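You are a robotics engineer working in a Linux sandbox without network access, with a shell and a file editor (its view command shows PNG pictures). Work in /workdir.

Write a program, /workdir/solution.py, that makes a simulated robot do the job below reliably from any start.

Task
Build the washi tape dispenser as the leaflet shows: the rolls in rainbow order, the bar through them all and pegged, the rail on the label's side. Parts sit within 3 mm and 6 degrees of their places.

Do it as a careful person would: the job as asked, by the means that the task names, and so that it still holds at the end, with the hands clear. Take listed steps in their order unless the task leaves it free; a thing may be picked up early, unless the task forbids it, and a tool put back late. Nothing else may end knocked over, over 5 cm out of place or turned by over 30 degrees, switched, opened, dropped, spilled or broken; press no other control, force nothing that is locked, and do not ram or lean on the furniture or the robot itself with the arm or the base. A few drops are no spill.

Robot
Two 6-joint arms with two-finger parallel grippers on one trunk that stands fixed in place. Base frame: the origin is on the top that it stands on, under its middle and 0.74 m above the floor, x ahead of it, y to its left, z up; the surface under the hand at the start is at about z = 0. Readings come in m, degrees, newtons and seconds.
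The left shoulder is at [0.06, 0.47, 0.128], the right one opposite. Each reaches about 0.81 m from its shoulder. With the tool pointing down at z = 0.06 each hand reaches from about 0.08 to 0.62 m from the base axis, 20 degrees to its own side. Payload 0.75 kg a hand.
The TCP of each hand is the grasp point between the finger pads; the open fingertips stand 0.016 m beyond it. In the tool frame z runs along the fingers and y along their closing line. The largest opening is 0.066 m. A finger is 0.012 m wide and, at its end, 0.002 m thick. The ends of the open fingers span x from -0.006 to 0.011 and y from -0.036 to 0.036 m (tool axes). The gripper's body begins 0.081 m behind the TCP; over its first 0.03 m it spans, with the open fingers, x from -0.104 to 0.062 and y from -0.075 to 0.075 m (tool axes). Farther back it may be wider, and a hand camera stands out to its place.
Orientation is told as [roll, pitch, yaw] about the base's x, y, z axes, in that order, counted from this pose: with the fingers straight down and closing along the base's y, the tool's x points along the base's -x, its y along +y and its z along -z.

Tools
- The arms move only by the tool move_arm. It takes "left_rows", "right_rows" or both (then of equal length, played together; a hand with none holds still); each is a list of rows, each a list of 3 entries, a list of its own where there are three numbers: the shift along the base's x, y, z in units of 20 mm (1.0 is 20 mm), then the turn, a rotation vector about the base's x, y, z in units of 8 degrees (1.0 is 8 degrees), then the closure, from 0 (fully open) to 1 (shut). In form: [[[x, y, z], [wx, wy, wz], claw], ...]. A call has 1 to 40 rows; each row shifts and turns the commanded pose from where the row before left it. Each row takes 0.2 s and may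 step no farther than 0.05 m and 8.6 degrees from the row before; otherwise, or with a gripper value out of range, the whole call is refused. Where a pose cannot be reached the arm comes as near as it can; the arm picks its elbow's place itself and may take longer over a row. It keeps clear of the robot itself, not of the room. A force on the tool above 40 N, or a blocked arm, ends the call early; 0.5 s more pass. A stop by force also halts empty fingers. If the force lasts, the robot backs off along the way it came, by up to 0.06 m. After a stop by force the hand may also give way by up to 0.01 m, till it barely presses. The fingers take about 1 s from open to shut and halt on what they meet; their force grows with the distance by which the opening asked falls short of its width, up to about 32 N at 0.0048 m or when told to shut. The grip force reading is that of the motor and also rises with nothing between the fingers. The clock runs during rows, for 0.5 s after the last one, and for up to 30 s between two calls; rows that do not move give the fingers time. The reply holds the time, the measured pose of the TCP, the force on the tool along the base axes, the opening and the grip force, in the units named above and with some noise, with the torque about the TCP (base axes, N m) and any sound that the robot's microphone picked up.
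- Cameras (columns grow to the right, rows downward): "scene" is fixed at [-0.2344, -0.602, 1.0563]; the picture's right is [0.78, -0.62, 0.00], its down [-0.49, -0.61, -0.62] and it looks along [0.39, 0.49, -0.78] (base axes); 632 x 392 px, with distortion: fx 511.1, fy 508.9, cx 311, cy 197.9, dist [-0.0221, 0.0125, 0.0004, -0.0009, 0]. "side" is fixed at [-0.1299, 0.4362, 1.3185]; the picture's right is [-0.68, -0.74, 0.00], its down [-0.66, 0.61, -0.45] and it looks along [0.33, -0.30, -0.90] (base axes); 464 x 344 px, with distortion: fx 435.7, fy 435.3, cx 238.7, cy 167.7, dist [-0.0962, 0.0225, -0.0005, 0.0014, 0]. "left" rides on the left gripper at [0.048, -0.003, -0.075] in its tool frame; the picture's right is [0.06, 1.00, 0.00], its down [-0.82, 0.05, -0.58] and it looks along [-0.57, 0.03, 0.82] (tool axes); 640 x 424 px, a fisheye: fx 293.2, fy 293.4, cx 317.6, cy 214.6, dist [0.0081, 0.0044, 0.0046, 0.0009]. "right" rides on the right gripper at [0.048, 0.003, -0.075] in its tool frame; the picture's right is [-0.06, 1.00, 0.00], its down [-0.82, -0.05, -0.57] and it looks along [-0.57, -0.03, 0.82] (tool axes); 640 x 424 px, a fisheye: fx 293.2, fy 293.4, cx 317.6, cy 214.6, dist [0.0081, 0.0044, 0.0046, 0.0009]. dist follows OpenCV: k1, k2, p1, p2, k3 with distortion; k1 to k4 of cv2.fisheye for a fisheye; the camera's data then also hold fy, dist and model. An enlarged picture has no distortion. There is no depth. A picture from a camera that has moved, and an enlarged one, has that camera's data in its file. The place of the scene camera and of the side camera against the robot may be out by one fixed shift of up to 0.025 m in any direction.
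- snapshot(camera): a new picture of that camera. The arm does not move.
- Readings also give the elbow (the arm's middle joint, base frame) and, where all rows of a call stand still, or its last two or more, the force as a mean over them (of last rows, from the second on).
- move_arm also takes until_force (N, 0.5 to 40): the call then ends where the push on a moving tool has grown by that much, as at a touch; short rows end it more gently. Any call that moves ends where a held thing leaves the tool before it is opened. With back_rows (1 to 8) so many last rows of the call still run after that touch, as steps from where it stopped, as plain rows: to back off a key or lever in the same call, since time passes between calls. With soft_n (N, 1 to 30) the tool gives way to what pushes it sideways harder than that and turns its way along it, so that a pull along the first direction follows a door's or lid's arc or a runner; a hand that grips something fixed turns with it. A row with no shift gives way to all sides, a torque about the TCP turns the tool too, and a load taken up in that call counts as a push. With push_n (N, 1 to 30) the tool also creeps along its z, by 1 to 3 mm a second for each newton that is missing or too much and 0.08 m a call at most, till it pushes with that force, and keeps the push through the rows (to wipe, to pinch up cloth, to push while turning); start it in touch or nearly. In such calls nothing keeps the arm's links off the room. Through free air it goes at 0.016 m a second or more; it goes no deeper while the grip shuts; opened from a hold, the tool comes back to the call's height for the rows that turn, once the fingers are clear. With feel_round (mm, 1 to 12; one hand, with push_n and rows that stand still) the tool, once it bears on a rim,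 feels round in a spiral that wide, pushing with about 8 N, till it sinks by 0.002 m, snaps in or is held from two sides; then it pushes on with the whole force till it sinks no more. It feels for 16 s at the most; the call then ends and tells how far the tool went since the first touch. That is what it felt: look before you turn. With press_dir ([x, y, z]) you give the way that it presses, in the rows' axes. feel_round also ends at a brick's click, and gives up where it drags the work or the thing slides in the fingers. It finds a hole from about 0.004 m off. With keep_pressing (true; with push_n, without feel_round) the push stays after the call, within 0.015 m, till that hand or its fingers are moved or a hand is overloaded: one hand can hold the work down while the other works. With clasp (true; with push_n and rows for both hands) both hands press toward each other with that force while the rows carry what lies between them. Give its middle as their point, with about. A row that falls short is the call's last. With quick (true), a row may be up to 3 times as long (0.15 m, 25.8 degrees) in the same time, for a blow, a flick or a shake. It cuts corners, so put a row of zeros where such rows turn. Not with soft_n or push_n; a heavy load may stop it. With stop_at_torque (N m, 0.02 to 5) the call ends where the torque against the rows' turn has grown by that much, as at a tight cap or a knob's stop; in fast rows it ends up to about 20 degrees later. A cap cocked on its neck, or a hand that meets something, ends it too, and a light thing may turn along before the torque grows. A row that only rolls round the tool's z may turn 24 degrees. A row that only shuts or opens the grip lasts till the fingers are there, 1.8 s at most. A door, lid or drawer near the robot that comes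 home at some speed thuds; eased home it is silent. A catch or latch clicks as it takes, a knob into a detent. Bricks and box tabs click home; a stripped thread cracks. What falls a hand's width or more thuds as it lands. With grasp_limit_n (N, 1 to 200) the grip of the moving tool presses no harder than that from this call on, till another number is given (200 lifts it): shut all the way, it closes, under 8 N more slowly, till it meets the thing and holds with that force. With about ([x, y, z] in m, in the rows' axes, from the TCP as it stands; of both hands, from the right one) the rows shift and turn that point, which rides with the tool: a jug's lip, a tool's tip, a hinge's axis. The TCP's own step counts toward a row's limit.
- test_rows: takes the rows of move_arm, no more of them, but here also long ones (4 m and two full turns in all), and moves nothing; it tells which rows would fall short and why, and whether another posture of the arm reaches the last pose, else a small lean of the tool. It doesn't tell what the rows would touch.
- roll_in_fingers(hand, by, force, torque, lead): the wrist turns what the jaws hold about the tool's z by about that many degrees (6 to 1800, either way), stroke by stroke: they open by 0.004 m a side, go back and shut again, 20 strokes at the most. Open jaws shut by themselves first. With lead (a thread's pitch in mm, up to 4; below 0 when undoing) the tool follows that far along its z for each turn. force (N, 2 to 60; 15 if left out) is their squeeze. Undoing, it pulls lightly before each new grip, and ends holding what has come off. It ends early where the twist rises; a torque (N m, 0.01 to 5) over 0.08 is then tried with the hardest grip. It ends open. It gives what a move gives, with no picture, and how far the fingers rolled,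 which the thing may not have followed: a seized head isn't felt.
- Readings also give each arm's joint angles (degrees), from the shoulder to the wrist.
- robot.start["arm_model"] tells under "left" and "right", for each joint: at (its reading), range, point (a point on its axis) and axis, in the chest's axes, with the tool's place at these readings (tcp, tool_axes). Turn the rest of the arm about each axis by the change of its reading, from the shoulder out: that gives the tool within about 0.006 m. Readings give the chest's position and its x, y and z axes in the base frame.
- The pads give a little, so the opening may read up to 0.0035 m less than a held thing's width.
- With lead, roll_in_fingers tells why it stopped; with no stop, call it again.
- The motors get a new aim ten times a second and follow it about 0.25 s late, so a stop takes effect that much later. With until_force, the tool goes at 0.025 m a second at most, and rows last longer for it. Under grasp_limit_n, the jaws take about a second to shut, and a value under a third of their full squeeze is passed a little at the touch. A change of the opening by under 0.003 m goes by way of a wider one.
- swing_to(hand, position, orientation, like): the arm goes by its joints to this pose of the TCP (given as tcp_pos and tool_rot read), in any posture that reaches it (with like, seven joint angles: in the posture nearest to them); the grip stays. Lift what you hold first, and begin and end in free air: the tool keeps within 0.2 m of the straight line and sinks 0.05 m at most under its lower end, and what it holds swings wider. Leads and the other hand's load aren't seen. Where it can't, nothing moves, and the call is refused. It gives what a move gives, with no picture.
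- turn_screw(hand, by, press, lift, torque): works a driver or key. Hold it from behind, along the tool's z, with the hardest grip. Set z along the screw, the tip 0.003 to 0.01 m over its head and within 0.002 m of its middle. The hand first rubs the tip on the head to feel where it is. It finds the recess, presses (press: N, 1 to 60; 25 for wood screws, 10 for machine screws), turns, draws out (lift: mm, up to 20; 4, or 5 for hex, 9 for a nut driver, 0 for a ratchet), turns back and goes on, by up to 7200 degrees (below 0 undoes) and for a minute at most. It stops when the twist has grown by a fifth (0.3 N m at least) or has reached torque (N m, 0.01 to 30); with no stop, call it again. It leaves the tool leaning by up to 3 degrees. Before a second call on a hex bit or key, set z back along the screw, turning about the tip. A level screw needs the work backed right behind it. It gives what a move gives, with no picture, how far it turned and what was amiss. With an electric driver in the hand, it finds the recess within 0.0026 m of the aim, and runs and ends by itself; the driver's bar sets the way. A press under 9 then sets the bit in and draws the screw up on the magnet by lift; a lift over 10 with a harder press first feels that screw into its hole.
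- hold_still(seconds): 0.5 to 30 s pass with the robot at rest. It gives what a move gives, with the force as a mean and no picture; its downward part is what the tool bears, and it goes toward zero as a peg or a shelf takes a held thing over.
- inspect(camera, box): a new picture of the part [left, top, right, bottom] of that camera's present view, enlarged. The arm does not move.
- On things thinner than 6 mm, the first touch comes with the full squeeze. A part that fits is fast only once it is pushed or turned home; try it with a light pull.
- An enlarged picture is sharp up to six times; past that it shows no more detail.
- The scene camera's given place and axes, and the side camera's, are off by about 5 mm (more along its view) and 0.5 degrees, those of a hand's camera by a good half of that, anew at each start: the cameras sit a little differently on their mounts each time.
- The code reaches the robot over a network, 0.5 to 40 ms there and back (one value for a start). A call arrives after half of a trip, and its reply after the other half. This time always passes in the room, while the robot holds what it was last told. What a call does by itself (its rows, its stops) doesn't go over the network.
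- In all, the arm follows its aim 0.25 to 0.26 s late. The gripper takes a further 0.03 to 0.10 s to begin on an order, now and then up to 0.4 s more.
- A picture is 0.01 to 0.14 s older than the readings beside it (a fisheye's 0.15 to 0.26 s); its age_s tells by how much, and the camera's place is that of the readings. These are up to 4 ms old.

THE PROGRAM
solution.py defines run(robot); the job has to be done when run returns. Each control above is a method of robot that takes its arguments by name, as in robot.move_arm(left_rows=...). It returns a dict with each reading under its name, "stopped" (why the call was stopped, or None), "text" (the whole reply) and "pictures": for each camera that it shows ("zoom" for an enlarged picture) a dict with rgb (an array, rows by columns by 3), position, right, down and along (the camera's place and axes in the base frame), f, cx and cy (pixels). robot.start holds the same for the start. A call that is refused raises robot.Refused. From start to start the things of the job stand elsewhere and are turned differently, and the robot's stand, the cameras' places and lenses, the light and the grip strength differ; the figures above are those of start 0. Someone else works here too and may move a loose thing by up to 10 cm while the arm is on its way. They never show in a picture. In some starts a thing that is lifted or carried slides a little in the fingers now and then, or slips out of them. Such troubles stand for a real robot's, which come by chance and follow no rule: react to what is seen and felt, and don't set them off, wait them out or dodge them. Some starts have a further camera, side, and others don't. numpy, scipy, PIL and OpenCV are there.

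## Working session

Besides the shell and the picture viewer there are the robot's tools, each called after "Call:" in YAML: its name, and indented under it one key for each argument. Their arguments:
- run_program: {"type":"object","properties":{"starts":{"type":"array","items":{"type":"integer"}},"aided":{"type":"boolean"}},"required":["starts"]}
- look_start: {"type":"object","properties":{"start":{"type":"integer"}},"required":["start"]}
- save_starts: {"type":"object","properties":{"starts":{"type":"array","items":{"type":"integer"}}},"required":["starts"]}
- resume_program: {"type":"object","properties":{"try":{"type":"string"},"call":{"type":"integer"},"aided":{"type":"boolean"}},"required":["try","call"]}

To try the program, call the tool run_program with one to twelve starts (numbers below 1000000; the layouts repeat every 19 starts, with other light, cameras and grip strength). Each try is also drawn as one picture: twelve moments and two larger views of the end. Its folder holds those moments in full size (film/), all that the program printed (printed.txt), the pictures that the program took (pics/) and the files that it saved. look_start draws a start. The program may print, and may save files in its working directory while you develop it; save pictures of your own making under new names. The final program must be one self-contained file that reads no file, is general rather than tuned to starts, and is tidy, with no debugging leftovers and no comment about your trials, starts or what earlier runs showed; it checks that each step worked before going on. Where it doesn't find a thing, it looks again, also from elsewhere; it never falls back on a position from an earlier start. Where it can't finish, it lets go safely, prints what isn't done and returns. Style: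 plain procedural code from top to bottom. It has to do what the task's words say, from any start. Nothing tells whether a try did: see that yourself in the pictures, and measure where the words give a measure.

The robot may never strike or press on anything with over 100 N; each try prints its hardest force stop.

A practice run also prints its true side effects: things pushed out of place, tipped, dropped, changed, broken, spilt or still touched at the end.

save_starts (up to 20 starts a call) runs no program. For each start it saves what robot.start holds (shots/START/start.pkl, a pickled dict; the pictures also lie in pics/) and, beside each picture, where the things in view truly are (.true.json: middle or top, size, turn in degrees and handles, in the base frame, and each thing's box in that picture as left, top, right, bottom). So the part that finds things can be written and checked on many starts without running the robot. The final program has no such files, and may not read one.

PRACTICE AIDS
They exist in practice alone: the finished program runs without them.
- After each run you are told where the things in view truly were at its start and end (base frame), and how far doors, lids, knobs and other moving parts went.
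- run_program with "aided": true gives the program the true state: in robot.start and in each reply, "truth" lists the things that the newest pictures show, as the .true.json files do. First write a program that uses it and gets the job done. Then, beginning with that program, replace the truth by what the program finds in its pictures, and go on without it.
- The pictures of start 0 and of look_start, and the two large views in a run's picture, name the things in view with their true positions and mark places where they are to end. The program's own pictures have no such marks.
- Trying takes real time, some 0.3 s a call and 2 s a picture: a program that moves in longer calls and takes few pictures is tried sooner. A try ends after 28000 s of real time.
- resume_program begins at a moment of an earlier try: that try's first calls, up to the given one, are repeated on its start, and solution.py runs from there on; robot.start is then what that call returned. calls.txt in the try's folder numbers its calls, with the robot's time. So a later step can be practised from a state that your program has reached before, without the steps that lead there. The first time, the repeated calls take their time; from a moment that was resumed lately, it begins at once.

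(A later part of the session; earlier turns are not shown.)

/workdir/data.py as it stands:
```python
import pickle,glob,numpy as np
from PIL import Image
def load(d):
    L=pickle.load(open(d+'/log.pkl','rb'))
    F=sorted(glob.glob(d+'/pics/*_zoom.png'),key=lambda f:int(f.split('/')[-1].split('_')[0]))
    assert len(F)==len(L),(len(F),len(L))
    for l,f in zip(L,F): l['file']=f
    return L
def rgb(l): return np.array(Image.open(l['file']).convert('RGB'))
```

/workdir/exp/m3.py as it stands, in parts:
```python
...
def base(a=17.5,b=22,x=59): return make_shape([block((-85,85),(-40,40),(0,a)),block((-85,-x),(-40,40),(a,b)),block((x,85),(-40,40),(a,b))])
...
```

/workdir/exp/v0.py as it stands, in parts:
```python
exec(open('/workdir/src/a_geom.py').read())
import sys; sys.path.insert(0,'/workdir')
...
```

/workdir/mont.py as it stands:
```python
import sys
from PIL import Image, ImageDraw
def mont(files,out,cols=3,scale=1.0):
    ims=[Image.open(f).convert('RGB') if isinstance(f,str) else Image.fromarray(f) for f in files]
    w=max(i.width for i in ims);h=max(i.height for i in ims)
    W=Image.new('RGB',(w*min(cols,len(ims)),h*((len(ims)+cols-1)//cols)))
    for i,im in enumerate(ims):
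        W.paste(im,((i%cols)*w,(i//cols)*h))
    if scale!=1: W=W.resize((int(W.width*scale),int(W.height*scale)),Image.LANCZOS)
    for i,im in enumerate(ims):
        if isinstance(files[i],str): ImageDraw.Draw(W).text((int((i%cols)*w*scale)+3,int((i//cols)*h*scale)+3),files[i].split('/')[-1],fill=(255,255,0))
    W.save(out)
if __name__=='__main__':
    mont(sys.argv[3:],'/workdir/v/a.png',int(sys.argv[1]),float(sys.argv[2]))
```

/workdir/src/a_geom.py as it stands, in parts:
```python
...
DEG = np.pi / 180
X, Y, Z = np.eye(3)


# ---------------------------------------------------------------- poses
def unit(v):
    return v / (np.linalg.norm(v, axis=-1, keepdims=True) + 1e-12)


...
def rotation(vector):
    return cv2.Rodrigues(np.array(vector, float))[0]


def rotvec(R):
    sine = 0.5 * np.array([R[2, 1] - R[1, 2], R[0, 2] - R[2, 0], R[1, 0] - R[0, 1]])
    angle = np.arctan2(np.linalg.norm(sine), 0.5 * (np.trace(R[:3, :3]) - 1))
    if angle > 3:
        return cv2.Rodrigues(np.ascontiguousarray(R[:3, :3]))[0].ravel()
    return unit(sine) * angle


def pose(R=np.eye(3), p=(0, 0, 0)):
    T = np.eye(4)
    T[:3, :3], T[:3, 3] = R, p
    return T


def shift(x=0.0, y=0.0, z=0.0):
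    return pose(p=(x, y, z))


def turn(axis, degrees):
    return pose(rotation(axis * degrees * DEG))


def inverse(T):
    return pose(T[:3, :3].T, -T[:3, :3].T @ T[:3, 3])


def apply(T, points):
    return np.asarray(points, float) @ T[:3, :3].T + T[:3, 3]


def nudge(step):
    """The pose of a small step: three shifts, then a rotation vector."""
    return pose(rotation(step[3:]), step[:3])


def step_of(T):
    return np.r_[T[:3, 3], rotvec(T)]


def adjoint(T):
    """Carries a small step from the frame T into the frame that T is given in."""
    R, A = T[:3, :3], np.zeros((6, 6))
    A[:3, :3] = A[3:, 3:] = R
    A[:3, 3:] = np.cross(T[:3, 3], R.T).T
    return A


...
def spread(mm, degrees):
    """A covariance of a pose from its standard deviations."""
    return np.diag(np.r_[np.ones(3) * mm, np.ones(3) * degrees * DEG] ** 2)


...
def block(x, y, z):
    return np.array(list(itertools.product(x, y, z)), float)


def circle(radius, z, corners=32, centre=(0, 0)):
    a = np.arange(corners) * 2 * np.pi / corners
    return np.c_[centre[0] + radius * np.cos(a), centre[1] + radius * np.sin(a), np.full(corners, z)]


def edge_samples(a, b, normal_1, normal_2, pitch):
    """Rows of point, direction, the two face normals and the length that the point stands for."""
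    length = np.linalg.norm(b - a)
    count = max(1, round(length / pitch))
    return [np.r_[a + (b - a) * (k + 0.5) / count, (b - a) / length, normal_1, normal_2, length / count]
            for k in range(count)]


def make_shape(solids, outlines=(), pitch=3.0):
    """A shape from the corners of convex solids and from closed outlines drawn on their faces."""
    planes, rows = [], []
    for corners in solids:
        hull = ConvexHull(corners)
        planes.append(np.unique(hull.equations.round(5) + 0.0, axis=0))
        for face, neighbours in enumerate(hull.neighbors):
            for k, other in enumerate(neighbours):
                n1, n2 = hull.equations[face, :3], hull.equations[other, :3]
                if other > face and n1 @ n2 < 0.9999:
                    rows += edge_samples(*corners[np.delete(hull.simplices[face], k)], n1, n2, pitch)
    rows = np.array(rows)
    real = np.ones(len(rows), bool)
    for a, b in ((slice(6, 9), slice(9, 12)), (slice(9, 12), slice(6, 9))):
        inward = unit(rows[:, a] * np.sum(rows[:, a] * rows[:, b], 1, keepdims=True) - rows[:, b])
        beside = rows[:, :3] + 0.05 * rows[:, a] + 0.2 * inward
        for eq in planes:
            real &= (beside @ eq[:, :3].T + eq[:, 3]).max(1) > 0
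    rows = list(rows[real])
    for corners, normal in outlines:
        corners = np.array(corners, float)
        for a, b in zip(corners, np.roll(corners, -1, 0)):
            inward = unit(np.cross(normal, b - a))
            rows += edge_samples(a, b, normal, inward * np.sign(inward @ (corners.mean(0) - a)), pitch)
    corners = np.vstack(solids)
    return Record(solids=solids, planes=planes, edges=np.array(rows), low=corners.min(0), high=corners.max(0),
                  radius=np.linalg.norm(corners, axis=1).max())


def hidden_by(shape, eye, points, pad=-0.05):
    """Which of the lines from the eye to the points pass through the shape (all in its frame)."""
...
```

```bash
cd /workdir; cat >> src/a_geom.py <<'EOF'


def distance_to(shape, points):
    """A lower bound of the distance from a shape to the nearest of the points; below 0 inside."""
    boxed = np.maximum(shape.low - points, points - shape.high).max(1)
    points = points[boxed < FAR]
    if not len(points):
        return FAR
    return min(FAR, *((points @ eq[:, :3].T + eq[:, 3]).max(1).min() for eq in shape.planes))


def clearance(first, second):
    """The room between two lists of (shape, pose), up to FAR."""
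    room = FAR
    for (a, A), (b, B) in itertools.product(first, second):
        if np.linalg.norm(apply(A, a.middle) - apply(B, b.middle)) < a.radius + b.radius + room:
            T = inverse(B) @ A
            room = min(room, distance_to(b, apply(T, a.points)), distance_to(a, apply(inverse(T), b.points)))
    return room
EOF
python3 - <<'EOF'
p='/workdir/src/a_geom.py';s=open(p).read()
s=s.replace("""    corners = np.vstack(solids)
    return Record(solids=solids, planes=planes, edges=np.array(rows), low=corners.min(0), high=corners.max(0),
                  radius=np.linalg.norm(corners, axis=1).max())
""","""    corners, rows = np.vstack(solids), np.array(rows)
    low, high = corners.min(0), corners.max(0)
    return Record(solids=solids, planes=planes, edges=rows, points=np.vstack([corners, rows[:, :3]]), low=low,
                  high=high, middle=(low + high) / 2, radius=np.linalg.norm(corners - (low + high) / 2, axis=1).max())
""").replace("X, Y, Z = np.eye(3)\n","X, Y, Z = np.eye(3)\nFAR = 30.0\n")
s=s.replace('''def edge_samples(''','''def turned(*rings, corners=32):
    """The corners of a round solid from its rings, each a radius and a height."""
    return np.vstack([circle(radius, z, corners) for radius, z in rings])


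def edge_samples(''')
open(p,'w').write(s)
EOF
cat > src/b_parts.py <<'EOF'


# ---------------------------------------------------------------- the things of the job (mm)

RAINBOW = ('red', 'orange', 'yellow', 'green', 'blue', 'violet')
BOTH = (-1, 1)
HALF_TURNS = [turn(axis, 180) for axis in (X, Y, Z)]

BASE = make_shape(
    [block((-85, 85), (-40, 40), (7.8, 8))]
    + [block((-59, 59), (17.5 * s, 40 * s), (8, 19)) for s in BOTH]
    + [block((a * s, b * s), (-40, 40), (8, 23)) for s in BOTH for a, b in ((59, 62), (70.5, 85))]
    + [block((62 * s, 70.5 * s), (30.6 * t, 40 * t), (8, 23)) for s in BOTH for t in BOTH]
    + [np.vstack([block((x - 1.3, x + 1.3), (-14, 14), (8, 27)), block([x], (-14, 14), [30])])
       for x in range(-57, 58, 19)])
CHEEK = make_shape(
    [block((-4, 4), (-30, 30), (-29, 21)), block((-4, 4), (-30, -25), (21, 29)), block((-4, 4), (-20, 30), (21, 29))],
    [(block([4 * s], (-6.8, 6.8), (-3.5, 6.2))[[0, 1, 3, 2]], X * s) for s in BOTH], pitch=2)
ROLL = make_shape([turned((21, -7.5), (21, 7.5), corners=48)], [(circle(15.8, 7.5 * s), Z * s) for s in BOTH])
BAR = make_shape([np.vstack([block((-86, 86), (-6, 6), (-4, 4)), block((-91, 91), (-4, 4), (-2, 2))])],
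                 [(circle(3.1, 4 * t, 16, (79.2 * s, 0)), Z * t) for s in BOTH for t in BOTH], pitch=2)
PEG = make_shape([turned((6.5, 0), (6.5, 11), (4.5, 13), corners=24),
                  turned((2.5, 0), (2.5, -10), (1, -14), corners=24)], pitch=1.5)
RAIL = make_shape([block((-80, 80), (-2, 2), (-6, 10))]
                  + [block(x, (-2, 2), (-10, -6)) for x in ((-80, -71), (-61.7, 61.7), (71, 80))])
BAR_REST = make_shape([block((-70, 70), (-45, 45), (0, 6))]
                      + [block((40 * s, 50 * s), y, (6, top)) for s in BOTH
                         for y, top in (((-39, -12), 14), ((16, 23.7), 12), ((28.3, 36), 12))])
PARTS_HOLDER = make_shape([block((-105, 105), (-35, 35), (0, 6))]
                          + [block(x, (-35, 35), (6, 22)) for x in ((-105, -79.5), (-70.5, -24.5), (-15.5, 105))])
ROLL_HOLDER = make_shape([block((-150, 150), (-30, 30), (0, 7))]
                         + [block((-150, 150), (15 * s, 29 * s), (7, 14)) for s in BOTH], pitch=5)
LEAFLET = make_shape([np.vstack([block((-210, 210), (0, 193), [0]), block((-210, 210), (125, 193), [265])])], pitch=15)

# Each material's colour as ln(R/G), ln(B/G) and ln(G), less the table's: the means, then the deviations.
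MATERIALS = {
    'table': ((0, 0, -0.15), (0.04, 0.045, 0.4)),
    'black': ((0.13, 0.15, -1.5), (0.07, 0.08, 0.5)),
    'white': ((0.15, 0.16, 0.35), (0.05, 0.06, 0.35)),
    'dark wood': ((0.45, -0.05, -0.95), (0.15, 0.14, 0.45)),
    'light wood': ((0.33, -0.2, 0.1), (0.08, 0.09, 0.4)),
    'brass': ((0.41, -0.7, -0.1), (0.12, 0.35, 0.5)),
    'red': ((0.99, 0.02, -0.6), (0.18, 0.1, 0.5)),
    'orange': ((0.64, -0.61, -0.1), (0.1, 0.2, 0.45)),
    'yellow': ((0.31, -0.72, 0.2), (0.06, 0.2, 0.45)),
    'green': ((-0.28, -0.34, 0), (0.12, 0.12, 0.45)),
    'blue': ((-0.26, 0.56, -0.2), (0.17, 0.14, 0.45)),
    'violet': ((0.46, 0.64, -0.5), (0.1, 0.17, 0.45)),
}


def make_kind(shape, material, rests, same=(), twins=(), yaws=360):
    """rests: how it may lie, as (pose, doubt in height, doubt in tilt); same, twins: turns that leave it
    quite or nearly alike; yaws: the turn about the vertical after which it looks alike."""
    return Record(shape=shape, material=material, rests=rests, same=[np.eye(4), *same], twins=twins, yaws=yaws)


def kinds_of_things():
    over = turn(Y, 90)
    spins = [turn(Z, a) for a in range(15, 360, 15)]
    kinds = {colour + ' roll': make_kind(
        ROLL, colour, [(shift(z=27) @ over, 4, 2), (shift(z=14), 8, 3), (shift(z=27) @ turn(Y, 35), 8, 20),
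                       (shift(z=27) @ turn(Y, -35), 8, 20)], same=spins, yaws=180) for colour in RAINBOW}
    kinds['roll holder'] = make_kind(ROLL_HOLDER, 'light wood', [(shift(), 0.1, 0.1)], yaws=180)
    kinds['bar'] = make_kind(BAR, 'light wood', [(shift(z=18), 0.3, 0.3), (shift(z=4), 0.3, 0.3),
                                                 (shift(z=6) @ turn(X, 90), 0.3, 0.3)], same=HALF_TURNS, yaws=180)
    kinds['first cheek'] = kinds['second cheek'] = make_kind(
        CHEEK, 'light wood', [(shift(z=35), 1, 1), (shift(z=4) @ over, 1, 1)], yaws=180,
        twins=[turn(X, a) @ turn(Z, b) for a in (0, 90, 180, 270) for b in (0, 180)][1:])
    kinds['rail'] = make_kind(RAIL, 'white', [(shift(z=16), 0.3, 1), (shift(z=2) @ turn(X, 90), 1, 1)],
                              same=HALF_TURNS[2:], twins=HALF_TURNS[:1], yaws=180)
    kinds['parts holder'] = make_kind(PARTS_HOLDER, 'dark wood', [(shift(), 0.1, 0.1)], twins=HALF_TURNS[2:], yaws=180)
    kinds['base'] = make_kind(BASE, 'dark wood', [(shift(), 0.1, 0.1)], yaws=180)
    kinds['bar rest'] = make_kind(BAR_REST, 'dark wood', [(shift(), 0.1, 0.1)], twins=HALF_TURNS[2:], yaws=180)
    kinds['first peg'] = kinds['second peg'] = make_kind(
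        PEG, 'brass', [(shift(z=6.5) @ over, 0.5, 3), (shift(z=14), 0.5, 3), (shift(z=13) @ turn(Y, 180), 0.5, 3)],
        same=spins)
    return kinds
EOF
cat > src/c_arm.py <<'EOF'


# ---------------------------------------------------------------- the arms

UPPER_ARM, FOREARM, HAND = np.hypot(300, 60), 300.0, 199.8
JOINT_LOW = np.array([-170, -85, 14, -150, 15, -166]) * DEG
JOINT_HIGH = np.array([170, 78, 160, 150, 121, 166]) * DEG
OPENING, FINGERTIP = 66.0, 16.0

FINGERS = {s: make_shape([np.vstack([block((-3, 8), (0, 1.5 * s), [16]), block((-21, 24), (5 * s, 26 * s), [-42]),
                                     block((-21, 24), (6 * s, 28 * s), [-56]),
                                     block((-17, 17), (6 * s, 28 * s), [-81])])], pitch=2) for s in BOTH}
PALM = make_shape([block((-24, 24), (-75, 75), (-112, -81)), block((20, 63), (-18, 18), (-100, -68)),
                   block((-112, -20), (-25, 25), (-160, -102)), block((-40, 32), (-36, 36), (-235, -100))], pitch=8)
MAST = make_shape([turned((48, 0), (48, 40), corners=12), turned((35, 40), (35, 700), corners=12)], pitch=10)
SHOULDER = make_shape([turned((110, 0), (110, 12), corners=12), turned((75, 12), (75, 170), corners=12)], pitch=10)


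def forward(arm, q):
    """The tool's pose at these joint angles, and the step in its own frame that each joint gives it."""
    waist = rotation(Z * q[0])
    elbow = arm.shoulder + UPPER_ARM * waist @ rotation(Y * q[1])[:, 2]
    forearm = waist @ rotation(Y * (q[1] + q[2])) @ rotation(Z * q[3])
    wrist = elbow + FOREARM * forearm[:, 2]
    R = forearm @ rotation(Y * q[4]) @ rotation(Z * q[5])
    tcp = wrist + HAND * R[:, 2]
    axes = np.array([Z, waist[:, 1], waist[:, 1], forearm[:, 2], forearm[:, 1], R[:, 2]])
    levers = tcp - np.array([arm.shoulder, arm.shoulder, elbow, wrist, wrist, wrist])
    return pose(R, tcp), np.c_[np.cross(axes, levers) @ R, axes @ R].T


def joints_for(arm, T):
    """The joint angles, elbow up, for one tool pose or a stack of them."""
    wrist = T[..., :3, 3] - HAND * T[..., :3, 2] - arm.shoulder
    waist, out = np.arctan2(wrist[..., 1], wrist[..., 0]), np.hypot(wrist[..., 0], wrist[..., 1])
    span = out ** 2 + wrist[..., 2] ** 2
    elbow = np.arccos(np.clip((span - UPPER_ARM ** 2 - FOREARM ** 2) / (2 * UPPER_ARM * FOREARM), -1, 1))
    lift = np.arctan2(out, wrist[..., 2]) - np.arctan2(FOREARM * np.sin(elbow), UPPER_ARM + FOREARM * np.cos(elbow))
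    c, s, C, S = (f(a)[..., None] for a in (waist, lift + elbow) for f in (np.cos, np.sin))
    ahead, y = c * T[..., 0, :3] + s * T[..., 1, :3], c * T[..., 1, :3] - s * T[..., 0, :3]
    x, z = C * ahead - S * T[..., 2, :3], S * ahead + C * T[..., 2, :3]
    return np.stack([waist, lift, elbow, np.arctan2(y[..., 2], x[..., 2]), np.arccos(np.clip(z[..., 2], -1, 1)),
                     np.arctan2(z[..., 1], -z[..., 0])], -1)


def joint_room(q):
    """Degrees to the nearest joint limit."""
    return np.minimum(q - JOINT_LOW, JOINT_HIGH - q).min(-1) / DEG


def fingers_at(T, width):
    return [(FINGERS[s], T @ shift(y=s * width / 2)) for s in BOTH]


def read_pose(reading, side):
    roll, pitch, yaw = reading[side + '_tool_rot']
    return (shift(*np.multiply(reading[side + '_tcp_pos'], 1000))
            @ turn(Z, yaw) @ turn(Y, pitch) @ turn(X, roll) @ turn(Y, 180))


def camera_pose(picture):
    u, _, v = np.linalg.svd(np.c_[picture['right'], picture['down'], picture['along']])
    return pose(u @ v, np.multiply(picture['position'], 1000))
EOF
cat > src/d_belief.py <<'EOF'


# ---------------------------------------------------------------- where things are: one Kalman filter
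# Its state holds each arm's joint offsets, the bend of each hand, each camera's seat and each thing's pose
# in its parent, which is the room, a hand or the base.

BEND = spread(1.0, 0.4)


def add_frame(job, cov, **fields):
    size = len(job.cov)
    job.cov = np.pad(job.cov, (0, 6))
    job.cov[size:, size:] = cov
    job.frames.append(Record(at=slice(size, size + 6), **fields))
    return job.frames[-1]


def make_job(robot):
    start = robot.start
    job = Record(robot=robot, reading=start, cov=np.zeros((0, 0)), frames=[], arms=[], things={},
                 palette=make_palette(), fixtures=[(MAST, shift())])
    for side in ('left', 'right'):
        shoulder = 1000 * np.add(start['arm_model'][side]['point'][1], start['chest position'])
        T = read_pose(start, side)
        arm = add_frame(job, np.diag(np.array([1.2, 1.2, 1.2, 2.5, 2.5, 2.5]) * DEG) ** 2, side=side, parent=None,
                        shoulder=shoulder, offset=np.zeros(6), width=OPENING, claw=0.0, aim=T, sag=np.zeros(6),
                        lens=start['pictures'][side], table=None, held=None)
        arm.q = joints_for(arm, T)
        arm.tool = add_frame(job, BEND, parent=arm, T=shift())
        arm.camera = add_frame(job, spread(2.5, 0.25), parent=arm.tool, T=inverse(T) @ camera_pose(arm.lens))
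        job.arms.append(arm)
        job.fixtures.append((SHOULDER, shift(*shoulder[:2])))
    for name, kind in kinds_of_things().items():
        job.things[name] = add_frame(job, 0, name=name, parent=None, T=shift(), found=False, missed=False,
                                     **vars(kind))
    return job


def is_arm(frame):
    return hasattr(frame, 'offset')


def other_arm(job, arm):
    return job.arms[arm is job.arms[0]]


def found_things(job):
    return [thing for thing in job.things.values() if thing.found]


def world(frame):
    if frame is None:
        return shift()
    return forward(frame, frame.q + frame.offset)[0] if is_arm(frame) else world(frame.parent) @ frame.T


def sensitivity(job, frame):
    """How the filter's state moves a frame, as a step in the frame's own axes."""
    G = np.zeros((6, len(job.cov)))
    if is_arm(frame):
        G[:, frame.at] = forward(frame, frame.q + frame.offset)[1]
    elif frame is not None:
        G = adjoint(inverse(frame.T)) @ sensitivity(job, frame.parent)
        if frame.at is not None:
            G[:, frame.at] += np.eye(6)
    return G


def relative(job, frame, origin):
    """A frame's pose as seen from another, and how the state moves it there."""
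    T = inverse(world(origin)) @ world(frame)
    return T, sensitivity(job, frame) - adjoint(inverse(T)) @ sensitivity(job, origin)


def set_joints(job, arm, q):
    """Takes new joint readings; the hand's bend is forgotten as the posture changes."""
    keep = np.exp(-0.004 - np.linalg.norm(q - arm.q) / (60 * DEG))
    at, arm.q = arm.tool.at, q
    arm.tool.T = nudge(keep * step_of(arm.tool.T))
    job.cov[at] *= keep
    job.cov[:, at] *= keep
    job.cov[at, at] += (1 - keep ** 2) * BEND


def doubt_in(axes, frame, mm, degrees):
    """A covariance given about some axes of the room, as one of the frame's own step."""
    A = adjoint(inverse(world(frame)) @ axes)
    return A @ spread(np.array(mm), np.array(degrees)) @ A.T


def level_doubt(frame, mm, degrees):
    return doubt_in(shift(*world(frame)[:3, 3]), frame, mm, degrees)


def put_frame(job, frame, parent, T):
    """Sets a frame anew at a pose in the room, with no doubt yet."""
    frame.parent, frame.T = parent, inverse(world(parent)) @ T
    job.cov[frame.at] = job.cov[:, frame.at] = 0


def loosen(job, frame, cov):
    job.cov[frame.at, frame.at] += cov


def absorb(job, H, fit):
    """Corrects the state by a measurement in information form."""
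    across = job.cov @ H.T
    gain = across @ np.linalg.inv(fit.information @ H @ across + np.eye(6))
    step = gain @ fit.pull
    job.cov -= gain @ fit.information @ across.T
    job.cov = (job.cov + job.cov.T) / 2
    for frame in job.frames:
        if is_arm(frame):
            frame.offset = frame.offset + step[frame.at]
        else:
            frame.T = frame.T @ nudge(step[frame.at])
EOF
cat > src/e_vision.py <<'EOF'


# ---------------------------------------------------------------- pictures and colours

TONE_LOW, TONE_STEP, TONE_COUNT = np.array([-1.0, -1.8, -2.8]), np.array([0.025, 0.025, 0.2]), (104, 120, 20)


def make_palette():
    """For each material, a table of how likely each tone is to be of it."""
    tones = TONE_LOW + TONE_STEP * (np.indices(TONE_COUNT).reshape(3, -1).T + 0.5)
    density = {name: (1 + np.sum(((tones - mean) / deviation) ** 2, 1) / 8) ** -5.5 / np.prod(deviation)
               for name, (mean, deviation) in MATERIALS.items()}
    total = sum(density.values()) + 0.3
    alike = {'brass': density['yellow'] + 0.8 * density['orange'], 'yellow': density['brass'],
             'orange': 0.8 * density['brass']}
    return {name: (density[name] / (total - alike.get(name, 0))).astype(np.float32) for name in density}


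def tones_of(rgb):
    light = np.log(rgb + np.float32(6))
    return np.stack([light[..., 0] - light[..., 1], light[..., 2] - light[..., 1], light[..., 1]], -1)


def table_tone(views):
    """The tone of the green table top in one camera's views, which sets that camera's white balance."""
    tones = np.vstack([tones_of(view.rgb[::6, ::6]).reshape(-1, 3) for view in views])
    tones = tones[(tones[:, 2] > 4) & (tones[:, 0] + tones[:, 1] < -0.2) & (tones[:, 0] < 0.05)]
    middle = np.median(tones, 0)
    for reach in (0.12, 0.08, 0.05):
        middle = np.median(tones[np.linalg.norm(tones[:, :2] - middle[:2], axis=1) < reach], 0)
    return middle


def make_view(job, arm, picture):
    return Record(arm=arm, rgb=cv2.GaussianBlur(np.float32(picture['rgb']), (0, 0), 0.7), f=picture['f'],
                  centre=np.array([picture['cx'], picture['cy']]), joints=[each.q for each in job.arms], cells=None)


def likeness(job, view, material):
    """How likely each pixel is to show the material."""
    if view.cells is None:
        cells = (tones_of(cv2.GaussianBlur(view.rgb, (0, 0), 0.8)) - view.arm.table - TONE_LOW) / TONE_STEP
        view.cells = np.ravel_multi_index(tuple(np.moveaxis(cells.astype(int), -1, 0)), TONE_COUNT, mode='clip')
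    return job.palette[material][view.cells]


def project(view, points):
    return view.centre + view.f * points[..., :2] / np.maximum(points[..., 2:], 1)


def in_frame(view, points, border=0):
    pixels = project(view, points)
    return (points[..., 2] > 10) & np.all((pixels > border) & (pixels < np.array(view.rgb.shape[1::-1]) - 1 - border), -1)


def sample(image, pixels):
    pixels = np.float32(pixels)
    return cv2.remap(image, pixels[..., 0], pixels[..., 1], cv2.INTER_LINEAR, borderMode=cv2.BORDER_REPLICATE)


def blockers_of(job, view, thing):
    """All that may hide a thing, as (shape, pose in the camera, margin)."""
    to_camera = inverse(world(view.arm.camera))
    blockers = [(each.shape, to_camera @ world(each), 0.5) for each in found_things(job) if each is not thing]
    for arm in job.arms:
        tool, margin = to_camera @ world(arm.tool), 0.5 if arm is view.arm else 2.5
        blockers += [(shape, T, margin) for shape, T in fingers_at(tool, arm.width)]
        if arm is not view.arm:
            blockers.append((PALM, tool, 8))
    return blockers


def unblocked(points, blockers):
    """Which points, given in the camera's frame, it can see."""
    free = np.ones(len(points), bool)
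    rays = unit(points)
    for shape, T, margin in blockers:
        middle = apply(T, shape.middle)
        near = free & (middle @ middle - np.maximum(rays @ middle, 0) ** 2 < (shape.radius + margin) ** 2)
        if near.any():
            back = inverse(T)
            free[near] = ~hidden_by(shape, back[:3, 3], apply(back, points[near]), margin)
    return free


# ---------------------------------------------------------------- fitting a shape's edges to a picture

def visible_edges(view, thing, T, blockers):
    """The edge points that show at the pose T in the camera: their pixels, outward normals and how a step of
    the pose moves them. Of polished steel only the upward face shows, for the others mirror what is near."""
    rows, eye = thing.shape.edges, inverse(T)[:3, 3]
    fronts = [np.sum((eye - rows[:, :3]) * rows[:, k:k + 3], 1) > 0 for k in (6, 9)]
    if thing.material == 'white':
        up = (world(view.arm.camera) @ T)[2, :3]
        fronts = [front & (rows[:, k:k + 3] @ up > 0.6) for front, k in zip(fronts, (6, 9))]
    outline = fronts[0] != fronts[1]
    points = apply(T, rows[:, :3])
    shown = (outline | fronts[0] & (np.sum(rows[:, 6:9] * rows[:, 9:12], 1) < 0.6)) & in_frame(view, points, 4)
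    shown[shown] = ~hidden_by(thing.shape, eye, rows[shown, :3])
    shown[shown] = unblocked(points[shown], blockers)
    rows, points = rows[shown], points[shown]
    pixels = project(view, points)
    along = unit(project(view, points + 0.1 * rows[:, 3:6] @ T[:3, :3].T) - pixels)
    normals = np.c_[along[:, 1], -along[:, 0]]
    front, back = (np.where(fronts[k][shown, None], rows[:, 6:9], rows[:, 9:12]) for k in (0, 1))
    outward = unit(back - front * np.sum(front * back, 1, keepdims=True))
    normals[np.sum((project(view, points + 0.1 * outward @ T[:3, :3].T) - pixels) * normals, 1) < 0] *= -1
    scale = view.f / points[:, 2]
    slope = scale[:, None] * np.c_[normals, -np.sum(normals * points[:, :2], 1) / points[:, 2]] @ T[:3, :3]
    length = rows[:, 12] * np.linalg.norm(np.cross(rows[:, 3:6], unit(eye - rows[:, :3])), axis=1)
    return Record(pixels=pixels, normals=normals, along=along, outline=outline[shown], scale=scale, length=length,
                  J=np.c_[slope, np.cross(rows[:, :3], slope)])


def edge_matches(view, edges, reach, like):
    """For each edge point the best four steps in the picture along its normal: their offsets and weights."""
    offsets = np.arange(-reach - 3, reach + 4.0)
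    pixels = edges.pixels[:, None] + edges.normals[:, None] * offsets[:, None]
    profile = np.sqrt(sum(sample(view.rgb, pixels + k * edges.along[:, None]) for k in (-1.5, 0, 1.5)) / 3 + 10)
    change = profile[:, 2:] - profile[:, :-2]
    grey = change.mean(2)
    steep = np.sqrt(grey ** 2 + 3 * np.sum((change - grey[..., None]) ** 2, 2))
    before, here, after = steep[:, 1:-3], steep[:, 2:-2], steep[:, 3:-1]
    at = offsets[3:-3] + np.clip(0.5 * (before - after) / np.minimum(before - 2 * here + after, -1e-6), -0.5, 0.5)
    own = sample(like, pixels)
    inside, outside = own[:, :-6], own[:, 6:]
    weight = ((here >= before) & (here > after)) * np.clip((here - 0.1) / 0.4, 0, 1)
    weight *= np.where(edges.outline[:, None], (0.1 + 0.9 * inside) * (1 - 0.65 * outside),
                       0.3 * np.minimum(inside, outside))
    best = np.argsort(-weight, 1)[:, :4]
    return np.take_along_axis(at, best, 1), np.take_along_axis(weight, best, 1)


def best_start(edges, at, weight, cov, blur):
    """Of many steps drawn from the prior, the one that puts most edge points near a match."""
    draws = np.random.default_rng(0).normal(size=(1500, 6)) * np.linspace(0, 1.7, 1500)[:, None] ** 0.5
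    steps = draws @ np.linalg.cholesky(cov).T
    some = slice(None, None, len(at) // 120 + 1)
    miss = np.float32(at[some] - (steps @ edges.J[some].T)[..., None]) / np.float32(blur)
    votes = (np.float32(weight[some]) / (1 + miss ** 2)).max(2) @ edges.length[some] / edges.length[some].sum()
    return steps[np.argmax(votes - 0.002 * np.sum(draws ** 2, 1))]


def fit_edges(job, view, thing, prior, cov, blockers):
    """Fits a thing's pose in the camera to the picture, from coarse to fine. None if too little of it shows."""
    like, T = likeness(job, view, thing.material), prior
    cov = cov + spread(0.02, 0.02)
    firmness, reach = np.linalg.inv(cov), None
    for stage in range(6):
        edges = visible_edges(view, thing, T, blockers)
        if edges.length[edges.outline].sum() < 12:
            return None
        widest = 3 * np.sqrt(np.sum(edges.J @ cov * edges.J, 1).max())
        reach = int(np.clip(widest, 5, 80)) if stage == 0 else max(reach // 3, 3)
        at, weight = edge_matches(view, edges, reach, like)
        noise = np.hypot(0.5, 0.12 * edges.scale)
        step = best_start(edges, at, weight, cov, reach / 8) if stage == 0 and reach > 6 else np.zeros(6)
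        gone = step_of(inverse(prior) @ T)
        for blur in np.geomspace(reach / 4, reach / 12, 6):
            sigma = np.hypot(noise, blur)[:, None]
            miss = at - (edges.J @ step)[:, None]
            share = weight * np.exp(-0.5 * (miss / sigma) ** 2)
            share /= share.sum(1, keepdims=True) + 0.06
            trust = share * (edges.length / 4)[:, None] / np.minimum(sigma, 3) ** 2
            information = (edges.J.T * trust.sum(1)) @ edges.J
            pull = edges.J.T @ np.sum(trust * miss, 1) + information @ (gone + step)
            step = np.linalg.solve(information + firmness, pull) - gone
        T = prior @ nudge(gone + step)
        if reach == 3:
            break
    rim, met = edges.length * edges.outline, share.sum(1)
    inside, outside = sample(like, edges.pixels[:, None] + edges.normals[:, None] * np.array([[-2.5], [3]])).T
    return Record(T=T, information=information, pull=pull, length=rim.sum(), support=rim @ met / rim.sum(),
                  colour=rim @ inside / rim.sum(), contrast=rim @ (inside - outside) / rim.sum(),
                  evidence=edges.length @ (met - 0.5) + rim @ (inside - 1))
EOF
cat > build.sh <<'EOF'
#!/bin/sh
# build.sh [extra files]: concatenates the sources
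cd /workdir; cat src/*.py "$@" > solution.py
EOF
chmod +x build.sh
cat > dev.py <<'EOF'
import glob,sys,pickle,time
for f in sorted(glob.glob('/workdir/src/*.py')): exec(compile(open(f).read(),f,'exec'))
from PIL import Image
from mont import mont
from data import load,rgb
np.set_printoptions(precision=2,suppress=True,linewidth=200)
def draw_edges(job,view,things=None,scale=1,crop=None,gain=1):
    im=cv2.resize(np.uint8(np.clip(view.rgb*gain,0,255)),None,fx=scale,fy=scale,interpolation=cv2.INTER_CUBIC)
    for th in things if things is not None else found_things(job):
        e=visible_edges(view,th,relative(job,th,view.arm.camera)[0],blockers_of(job,view,th) if th.at is not None else [])
        for u,s in zip(e.pixels,e.outline): cv2.circle(im,tuple(np.round(((u+.5)*scale-.5)*16).astype(int).tolist()),10,(255,0,255) if s else (0,255,255),-1,cv2.LINE_AA,4)
    return im
def old_job(d):
    n=int(d.split('start')[1]);start=pickle.load(open(f'/workdir/shots/{n}/start.pkl','rb'))
    job=make_job(Record(start=start));L=[l for l in load(d) if l['cam'] in('left','right')];V=[]
    for l in L:
        for a in job.arms: a.q=joints_for(a,read_pose(l['read'],a.side))
        v=make_view(job,job.arms[l['cam']=='right'],dict(l['pic'],rgb=rgb(l)));v.l=l;V.append(v)
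    for a in job.arms: a.table=table_tone([v for v in V if v.arm is a])
    return job,V
def old_attend(job,v):
    for a,q in zip(job.arms,v.joints): set_joints(job,a,q);a.width=1000*v.l['read'][a.side+'_gripper_width']
EOF
```

```text
(no output)
```

```bash
cd /workdir; cat > src/g_motion.py <<'EOF'


# ---------------------------------------------------------------- moving the arms

FRICTION = np.array([0.03, 0.55, 0.45, 0.15, 0.2, 0.05]) * DEG


class Setback(Exception):
    """A step went wrong; the part in question is taken up anew."""


def take_reading(job, reading):
    job.reading = reading
    for arm in job.arms:
        set_joints(job, arm, joints_for(arm, read_pose(reading, arm.side)))
        arm.width = 1000 * reading[arm.side + '_gripper_width']


def rows_to(arm, aims):
    """The rows that take an arm's command through these poses."""
    rows = []
    for aim in aims:
        move, spin = aim[:3, 3] - arm.aim[:3, 3], rotvec(aim[:3, :3] @ arm.aim[:3, :3].T) / DEG
        count = int(max(np.linalg.norm(move) / 49, np.linalg.norm(spin) / 8.5)) + 1
        rows += [[(move / 20 / count).tolist(), (spin / 8 / count).tolist(), arm.claw]] * count
        arm.aim = aim
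    return rows


def play(job, *moves, **options):
    """Plays each (arm, aims) together and returns why the robot stopped, if it did."""
    rows = [rows_to(arm, aims) for arm, aims in moves]
    count = max(map(len, rows))
    rows = {arm.side + '_rows': own + rows_to(arm, [arm.aim] * (count - len(own))) for (arm, _), own in zip(moves, rows)}
    for first in range(0, count, 40):
        take_reading(job, job.robot.move_arm(**{key: own[first:first + 40] for key, own in rows.items()}, **options))
        if job.reading['stopped']:
            for arm, _ in moves:
                arm.aim = read_pose(job.reading, arm.side)
            break
    return job.reading['stopped']


def joints_to(arm, T):
    """The joint readings at which the tool truly has the pose T."""
    return joints_for(arm, T @ inverse(arm.tool.T)) - arm.offset


def follow(job, *moves, free=True):
    """Moves each (arm, joint path), leading every joint by its friction. In free air the sag is learnt."""
    leads = [FRICTION * np.clip(np.diff([arm.q, *path], axis=0) / (0.03 * DEG), -1, 1) for arm, path in moves]
    aims = [[forward(arm, q + arm.sag)[0] for q in path + lead] for (arm, path), lead in zip(moves, leads)]
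    stopped = play(job, *((arm, own + own[-1:]) for (arm, _), own in zip(moves, aims)))
    if stopped:
        raise Setback(f'the move was stopped: {stopped}')
    for arm, path in moves:
        if np.abs(path[-1] - arm.q).max() > 8 * DEG:
            raise Setback(f'the {arm.side} arm fell short of its aim')
        if free:
            arm.sag = np.clip(arm.sag + 0.7 * (path[-1] - arm.q), -4 * DEG, 4 * DEG)


def joint_line(arm, start, end, mm=40, degrees=7.5):
    """Joint angles on the straight way between two postures, in steps of the tool no larger than given."""
    poses = [forward(arm, q)[0] for q in np.linspace(start, end, 7)]
    steps = np.array([gap(A, B) for A, B in zip(poses, poses[1:])]) / (mm, degrees)
    return list(np.linspace(start, end, int(6 * steps.max()) + 2)[1:])


def slide(job, arm, goal, mm=12, free=True):
    """Moves the tool straight to a pose, by so many mm a row."""
    start = world(arm.tool)
    step = step_of(inverse(start) @ goal)
    count = int(max(np.linalg.norm(step[:3]) / mm, np.linalg.norm(step[3:]) / (5 * DEG))) + 1
    path = [joints_to(arm, start @ nudge(step * (k + 1) / count)) for k in range(count)]
    follow(job, (arm, np.clip(path, JOINT_LOW - 3 * DEG, JOINT_HIGH + 3 * DEG)), free=free)


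def settle(job, arm, goal, point, mm, degrees, tries=7):
    """Brings the tool to a pose within these errors at a point of the room, about the room's axes.
    Joints stick and jump, so each try moves as few of them as will do."""
    lever = apply(inverse(goal), point)
    allowed = np.r_[np.ones(3) * mm, np.ones(3) * degrees * DEG]
    for attempt in range(tries):
        T = world(arm.tool)
        error = np.r_[point - apply(T, lever), rotvec(goal[:3, :3] @ T[:3, :3].T)] / allowed
        if np.abs(error).max() < 1 + 0.12 * attempt:
            return
        J = adjoint(shift(*-apply(T, lever)) @ T) @ forward(arm, arm.q + arm.offset)[1] / allowed[:, None]
        uses = np.array(list(itertools.product((0, 1), repeat=6)))
        steps = np.linalg.pinv(J * uses[:, None], 1e-6) @ error * uses
        step = steps[np.argmin(np.sum((error - steps @ J.T) ** 2, 1) + uses @ [0.1, 0.4, 0.6, 0.3, 0.2, 0.15]
                               + np.sum((steps / (3 * DEG)) ** 2, 1))]
        slack = arm.q + arm.sag - np.array([0, 0.25 * DEG, 0, 0, 0, 0])
        wanted = arm.q + step
        stopped = play(job, (arm, [forward(arm, q)[0] for q in (slack, wanted + arm.sag + FRICTION * np.sign(step))]))
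        if stopped:
            raise Setback(f'the move was stopped: {stopped}')
        arm.sag = np.clip(arm.sag + 0.8 * (wanted - arm.q), -4 * DEG, 4 * DEG)


def set_fingers(job, arm, width, **options):
    arm.claw = float(np.clip(1 - width / OPENING, 0, 1))
    play(job, (arm, [arm.aim] * 2), **options)


def tool_looking(arm, eye, target, ahead):
    """The tool pose whose camera looks from eye at target, clear of the fingers, which lie toward ahead."""
    sight = unit(np.subtract(target, eye))
    right = unit(np.cross(ahead, sight))
    return pose(np.c_[right, np.cross(sight, right), sight], eye) @ turn(X, -25) @ inverse(arm.camera.T)


def home_joints(arm):
    return joints_for(arm, shift(260, arm.shoulder[1], 230) @ turn(Y, 180))
EOF
cat > src/f_find.py <<'EOF'


# ---------------------------------------------------------------- following and finding things

def take_view(job, arm, half=0.55, middle=None):
    """An enlarged picture from a hand's camera; half is half its side, in tangents from its middle."""
    lens = arm.lens
    x, y = (0, -1) if middle is None else middle
    rays = np.array([[[x - half, max(y, half - 0.88)], [x + half, max(y, half - 0.88)]]], float)
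    K = np.array([[lens['f'], 0, lens['cx']], [0, lens['fy'], lens['cy']], [0, 0, 1]])
    ends = cv2.fisheye.distortPoints(rays, K, np.array(lens['dist'], float))[0]
    box = [ends[0, 0], ends[:, 1].mean() - 10, ends[1, 0], ends[:, 1].mean() + 10]
    reply = job.robot.inspect(camera=arm.side, box=[round(value) for value in box])
    return make_view(job, arm, reply['pictures']['zoom'])
EOF
cat > exp/rec.py <<'EOF'


import pickle, time
class Recorder:
    """logs every call and reply (without pixels) for replay"""
    def __init__(s,robot):
        s.robot=robot;s.start=robot.start;s.Refused=robot.Refused;s.f=open('calls.pkl','wb');s.n=0;s.truth={}
        s.dump('start',{},robot.start)
    def dump(s,name,kw,r):
        pickle.dump((name,kw,{k:({c:{a:b for a,b in p.items() if a!='rgb'} for c,p in v.items()} if k=='pictures' else v) for k,v in r.items()}),s.f);s.f.flush()
    def __getattr__(s,name):
        def call(**kw):
            r=getattr(s.robot,name)(**kw);s.n+=1;s.dump(name,kw,r);s.last=r;return r
        return call
EOF
cat > exp/s1.py <<'EOF'


def run(robot):
    job=make_job(Recorder(robot))
    spots=[(140,300,520),(140,290,370),(140,200,230),(140,130,90),(410,200,110),(410,220,240),(410,290,370),(410,300,520)]
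    for k,(y,x,to) in enumerate(spots):
        moves=[]
        for arm in job.arms:
            s=np.sign(arm.shoulder[1])
            q=joints_to(arm,tool_looking(arm,(x,s*y,335),(to,s*y,0),X));print(round(joint_room(q)),end=' ')
            moves.append((arm,joint_line(arm,arm.q,q)))
        follow(job,*moves)
        for arm in job.arms: take_view(job,arm,0.9)
    follow(job,*((a,joint_line(a,a.q,home_joints(a))) for a in job.arms))
    for w in (66,36,8):
        for arm in job.arms: set_fingers(job,arm,w);take_view(job,arm,0.45,(0,-0.2));take_view(job,arm,0.9)
EOF
./build.sh exp/rec.py exp/s1.py; python3 - <<'EOF'
from dev import *
job,V=old_job('runs/005_start12')
a=job.arms[0];T=read_pose(V[0].l['read'],'left');q=joints_for(a,T);print(gap(forward(a,q)[0],T),q/DEG)
T,J=forward(a,q);d=np.random.randn(6)*1e-4;print(step_of(inverse(T)@forward(a,q+d)[0])/1e-4,J@d/1e-4)
for y,x,to in [(140,300,520),(140,290,370),(140,200,230),(140,130,90),(410,200,110),(410,220,240),(410,290,370),(410,300,520)]:
    T=tool_looking(a,(x,y,335),(to,y,0),X);print(T[:3,3],joints_for(a,T)/DEG)
print(home_joints(a)/DEG)
EOF
```

```text
(np.float64(1.3923737144427707e-13), np.float64(7.542999684997797e-19)) [-24.57 -16.32  98.03  -0.81  97.89   0.12]
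[ 319.23 -149.8  -503.68   -0.4    -1.8     0.6 ] [ 319.17 -149.83 -503.72   -0.4    -1.8     0.6 ]
[373.81 139.19 284.57] [-54.66  21.35  58.04  18.89  86.97 -49.99]
[342.29 139.19 262.49] [-50.77  25.89  52.82   2.75  99.27 -46.85]
[241.25 139.19 255.7 ] [-59.08  16.75  66.78  -4.21  99.13 -56.22]
[153.98 139.19 248.88] [-65.36  12.24  75.26 -15.45  99.51 -63.54]
[211.4  409.19 246.34] [-14.57 -10.54 100.83  -6.54 114.   -12.48]
[258.88 409.19 254.51] [-15.45 -12.93  97.81  -1.65 101.57 -12.25]
[342.29 409.19 262.49] [-12.78  -3.97  88.47   0.9   92.25  -9.3 ]
[373.81 409.19 284.57] [-14.64 -10.27  92.77   6.08  75.06 -11.64]
[  0.   -19.03 106.62   0.    92.4    0.  ]
```

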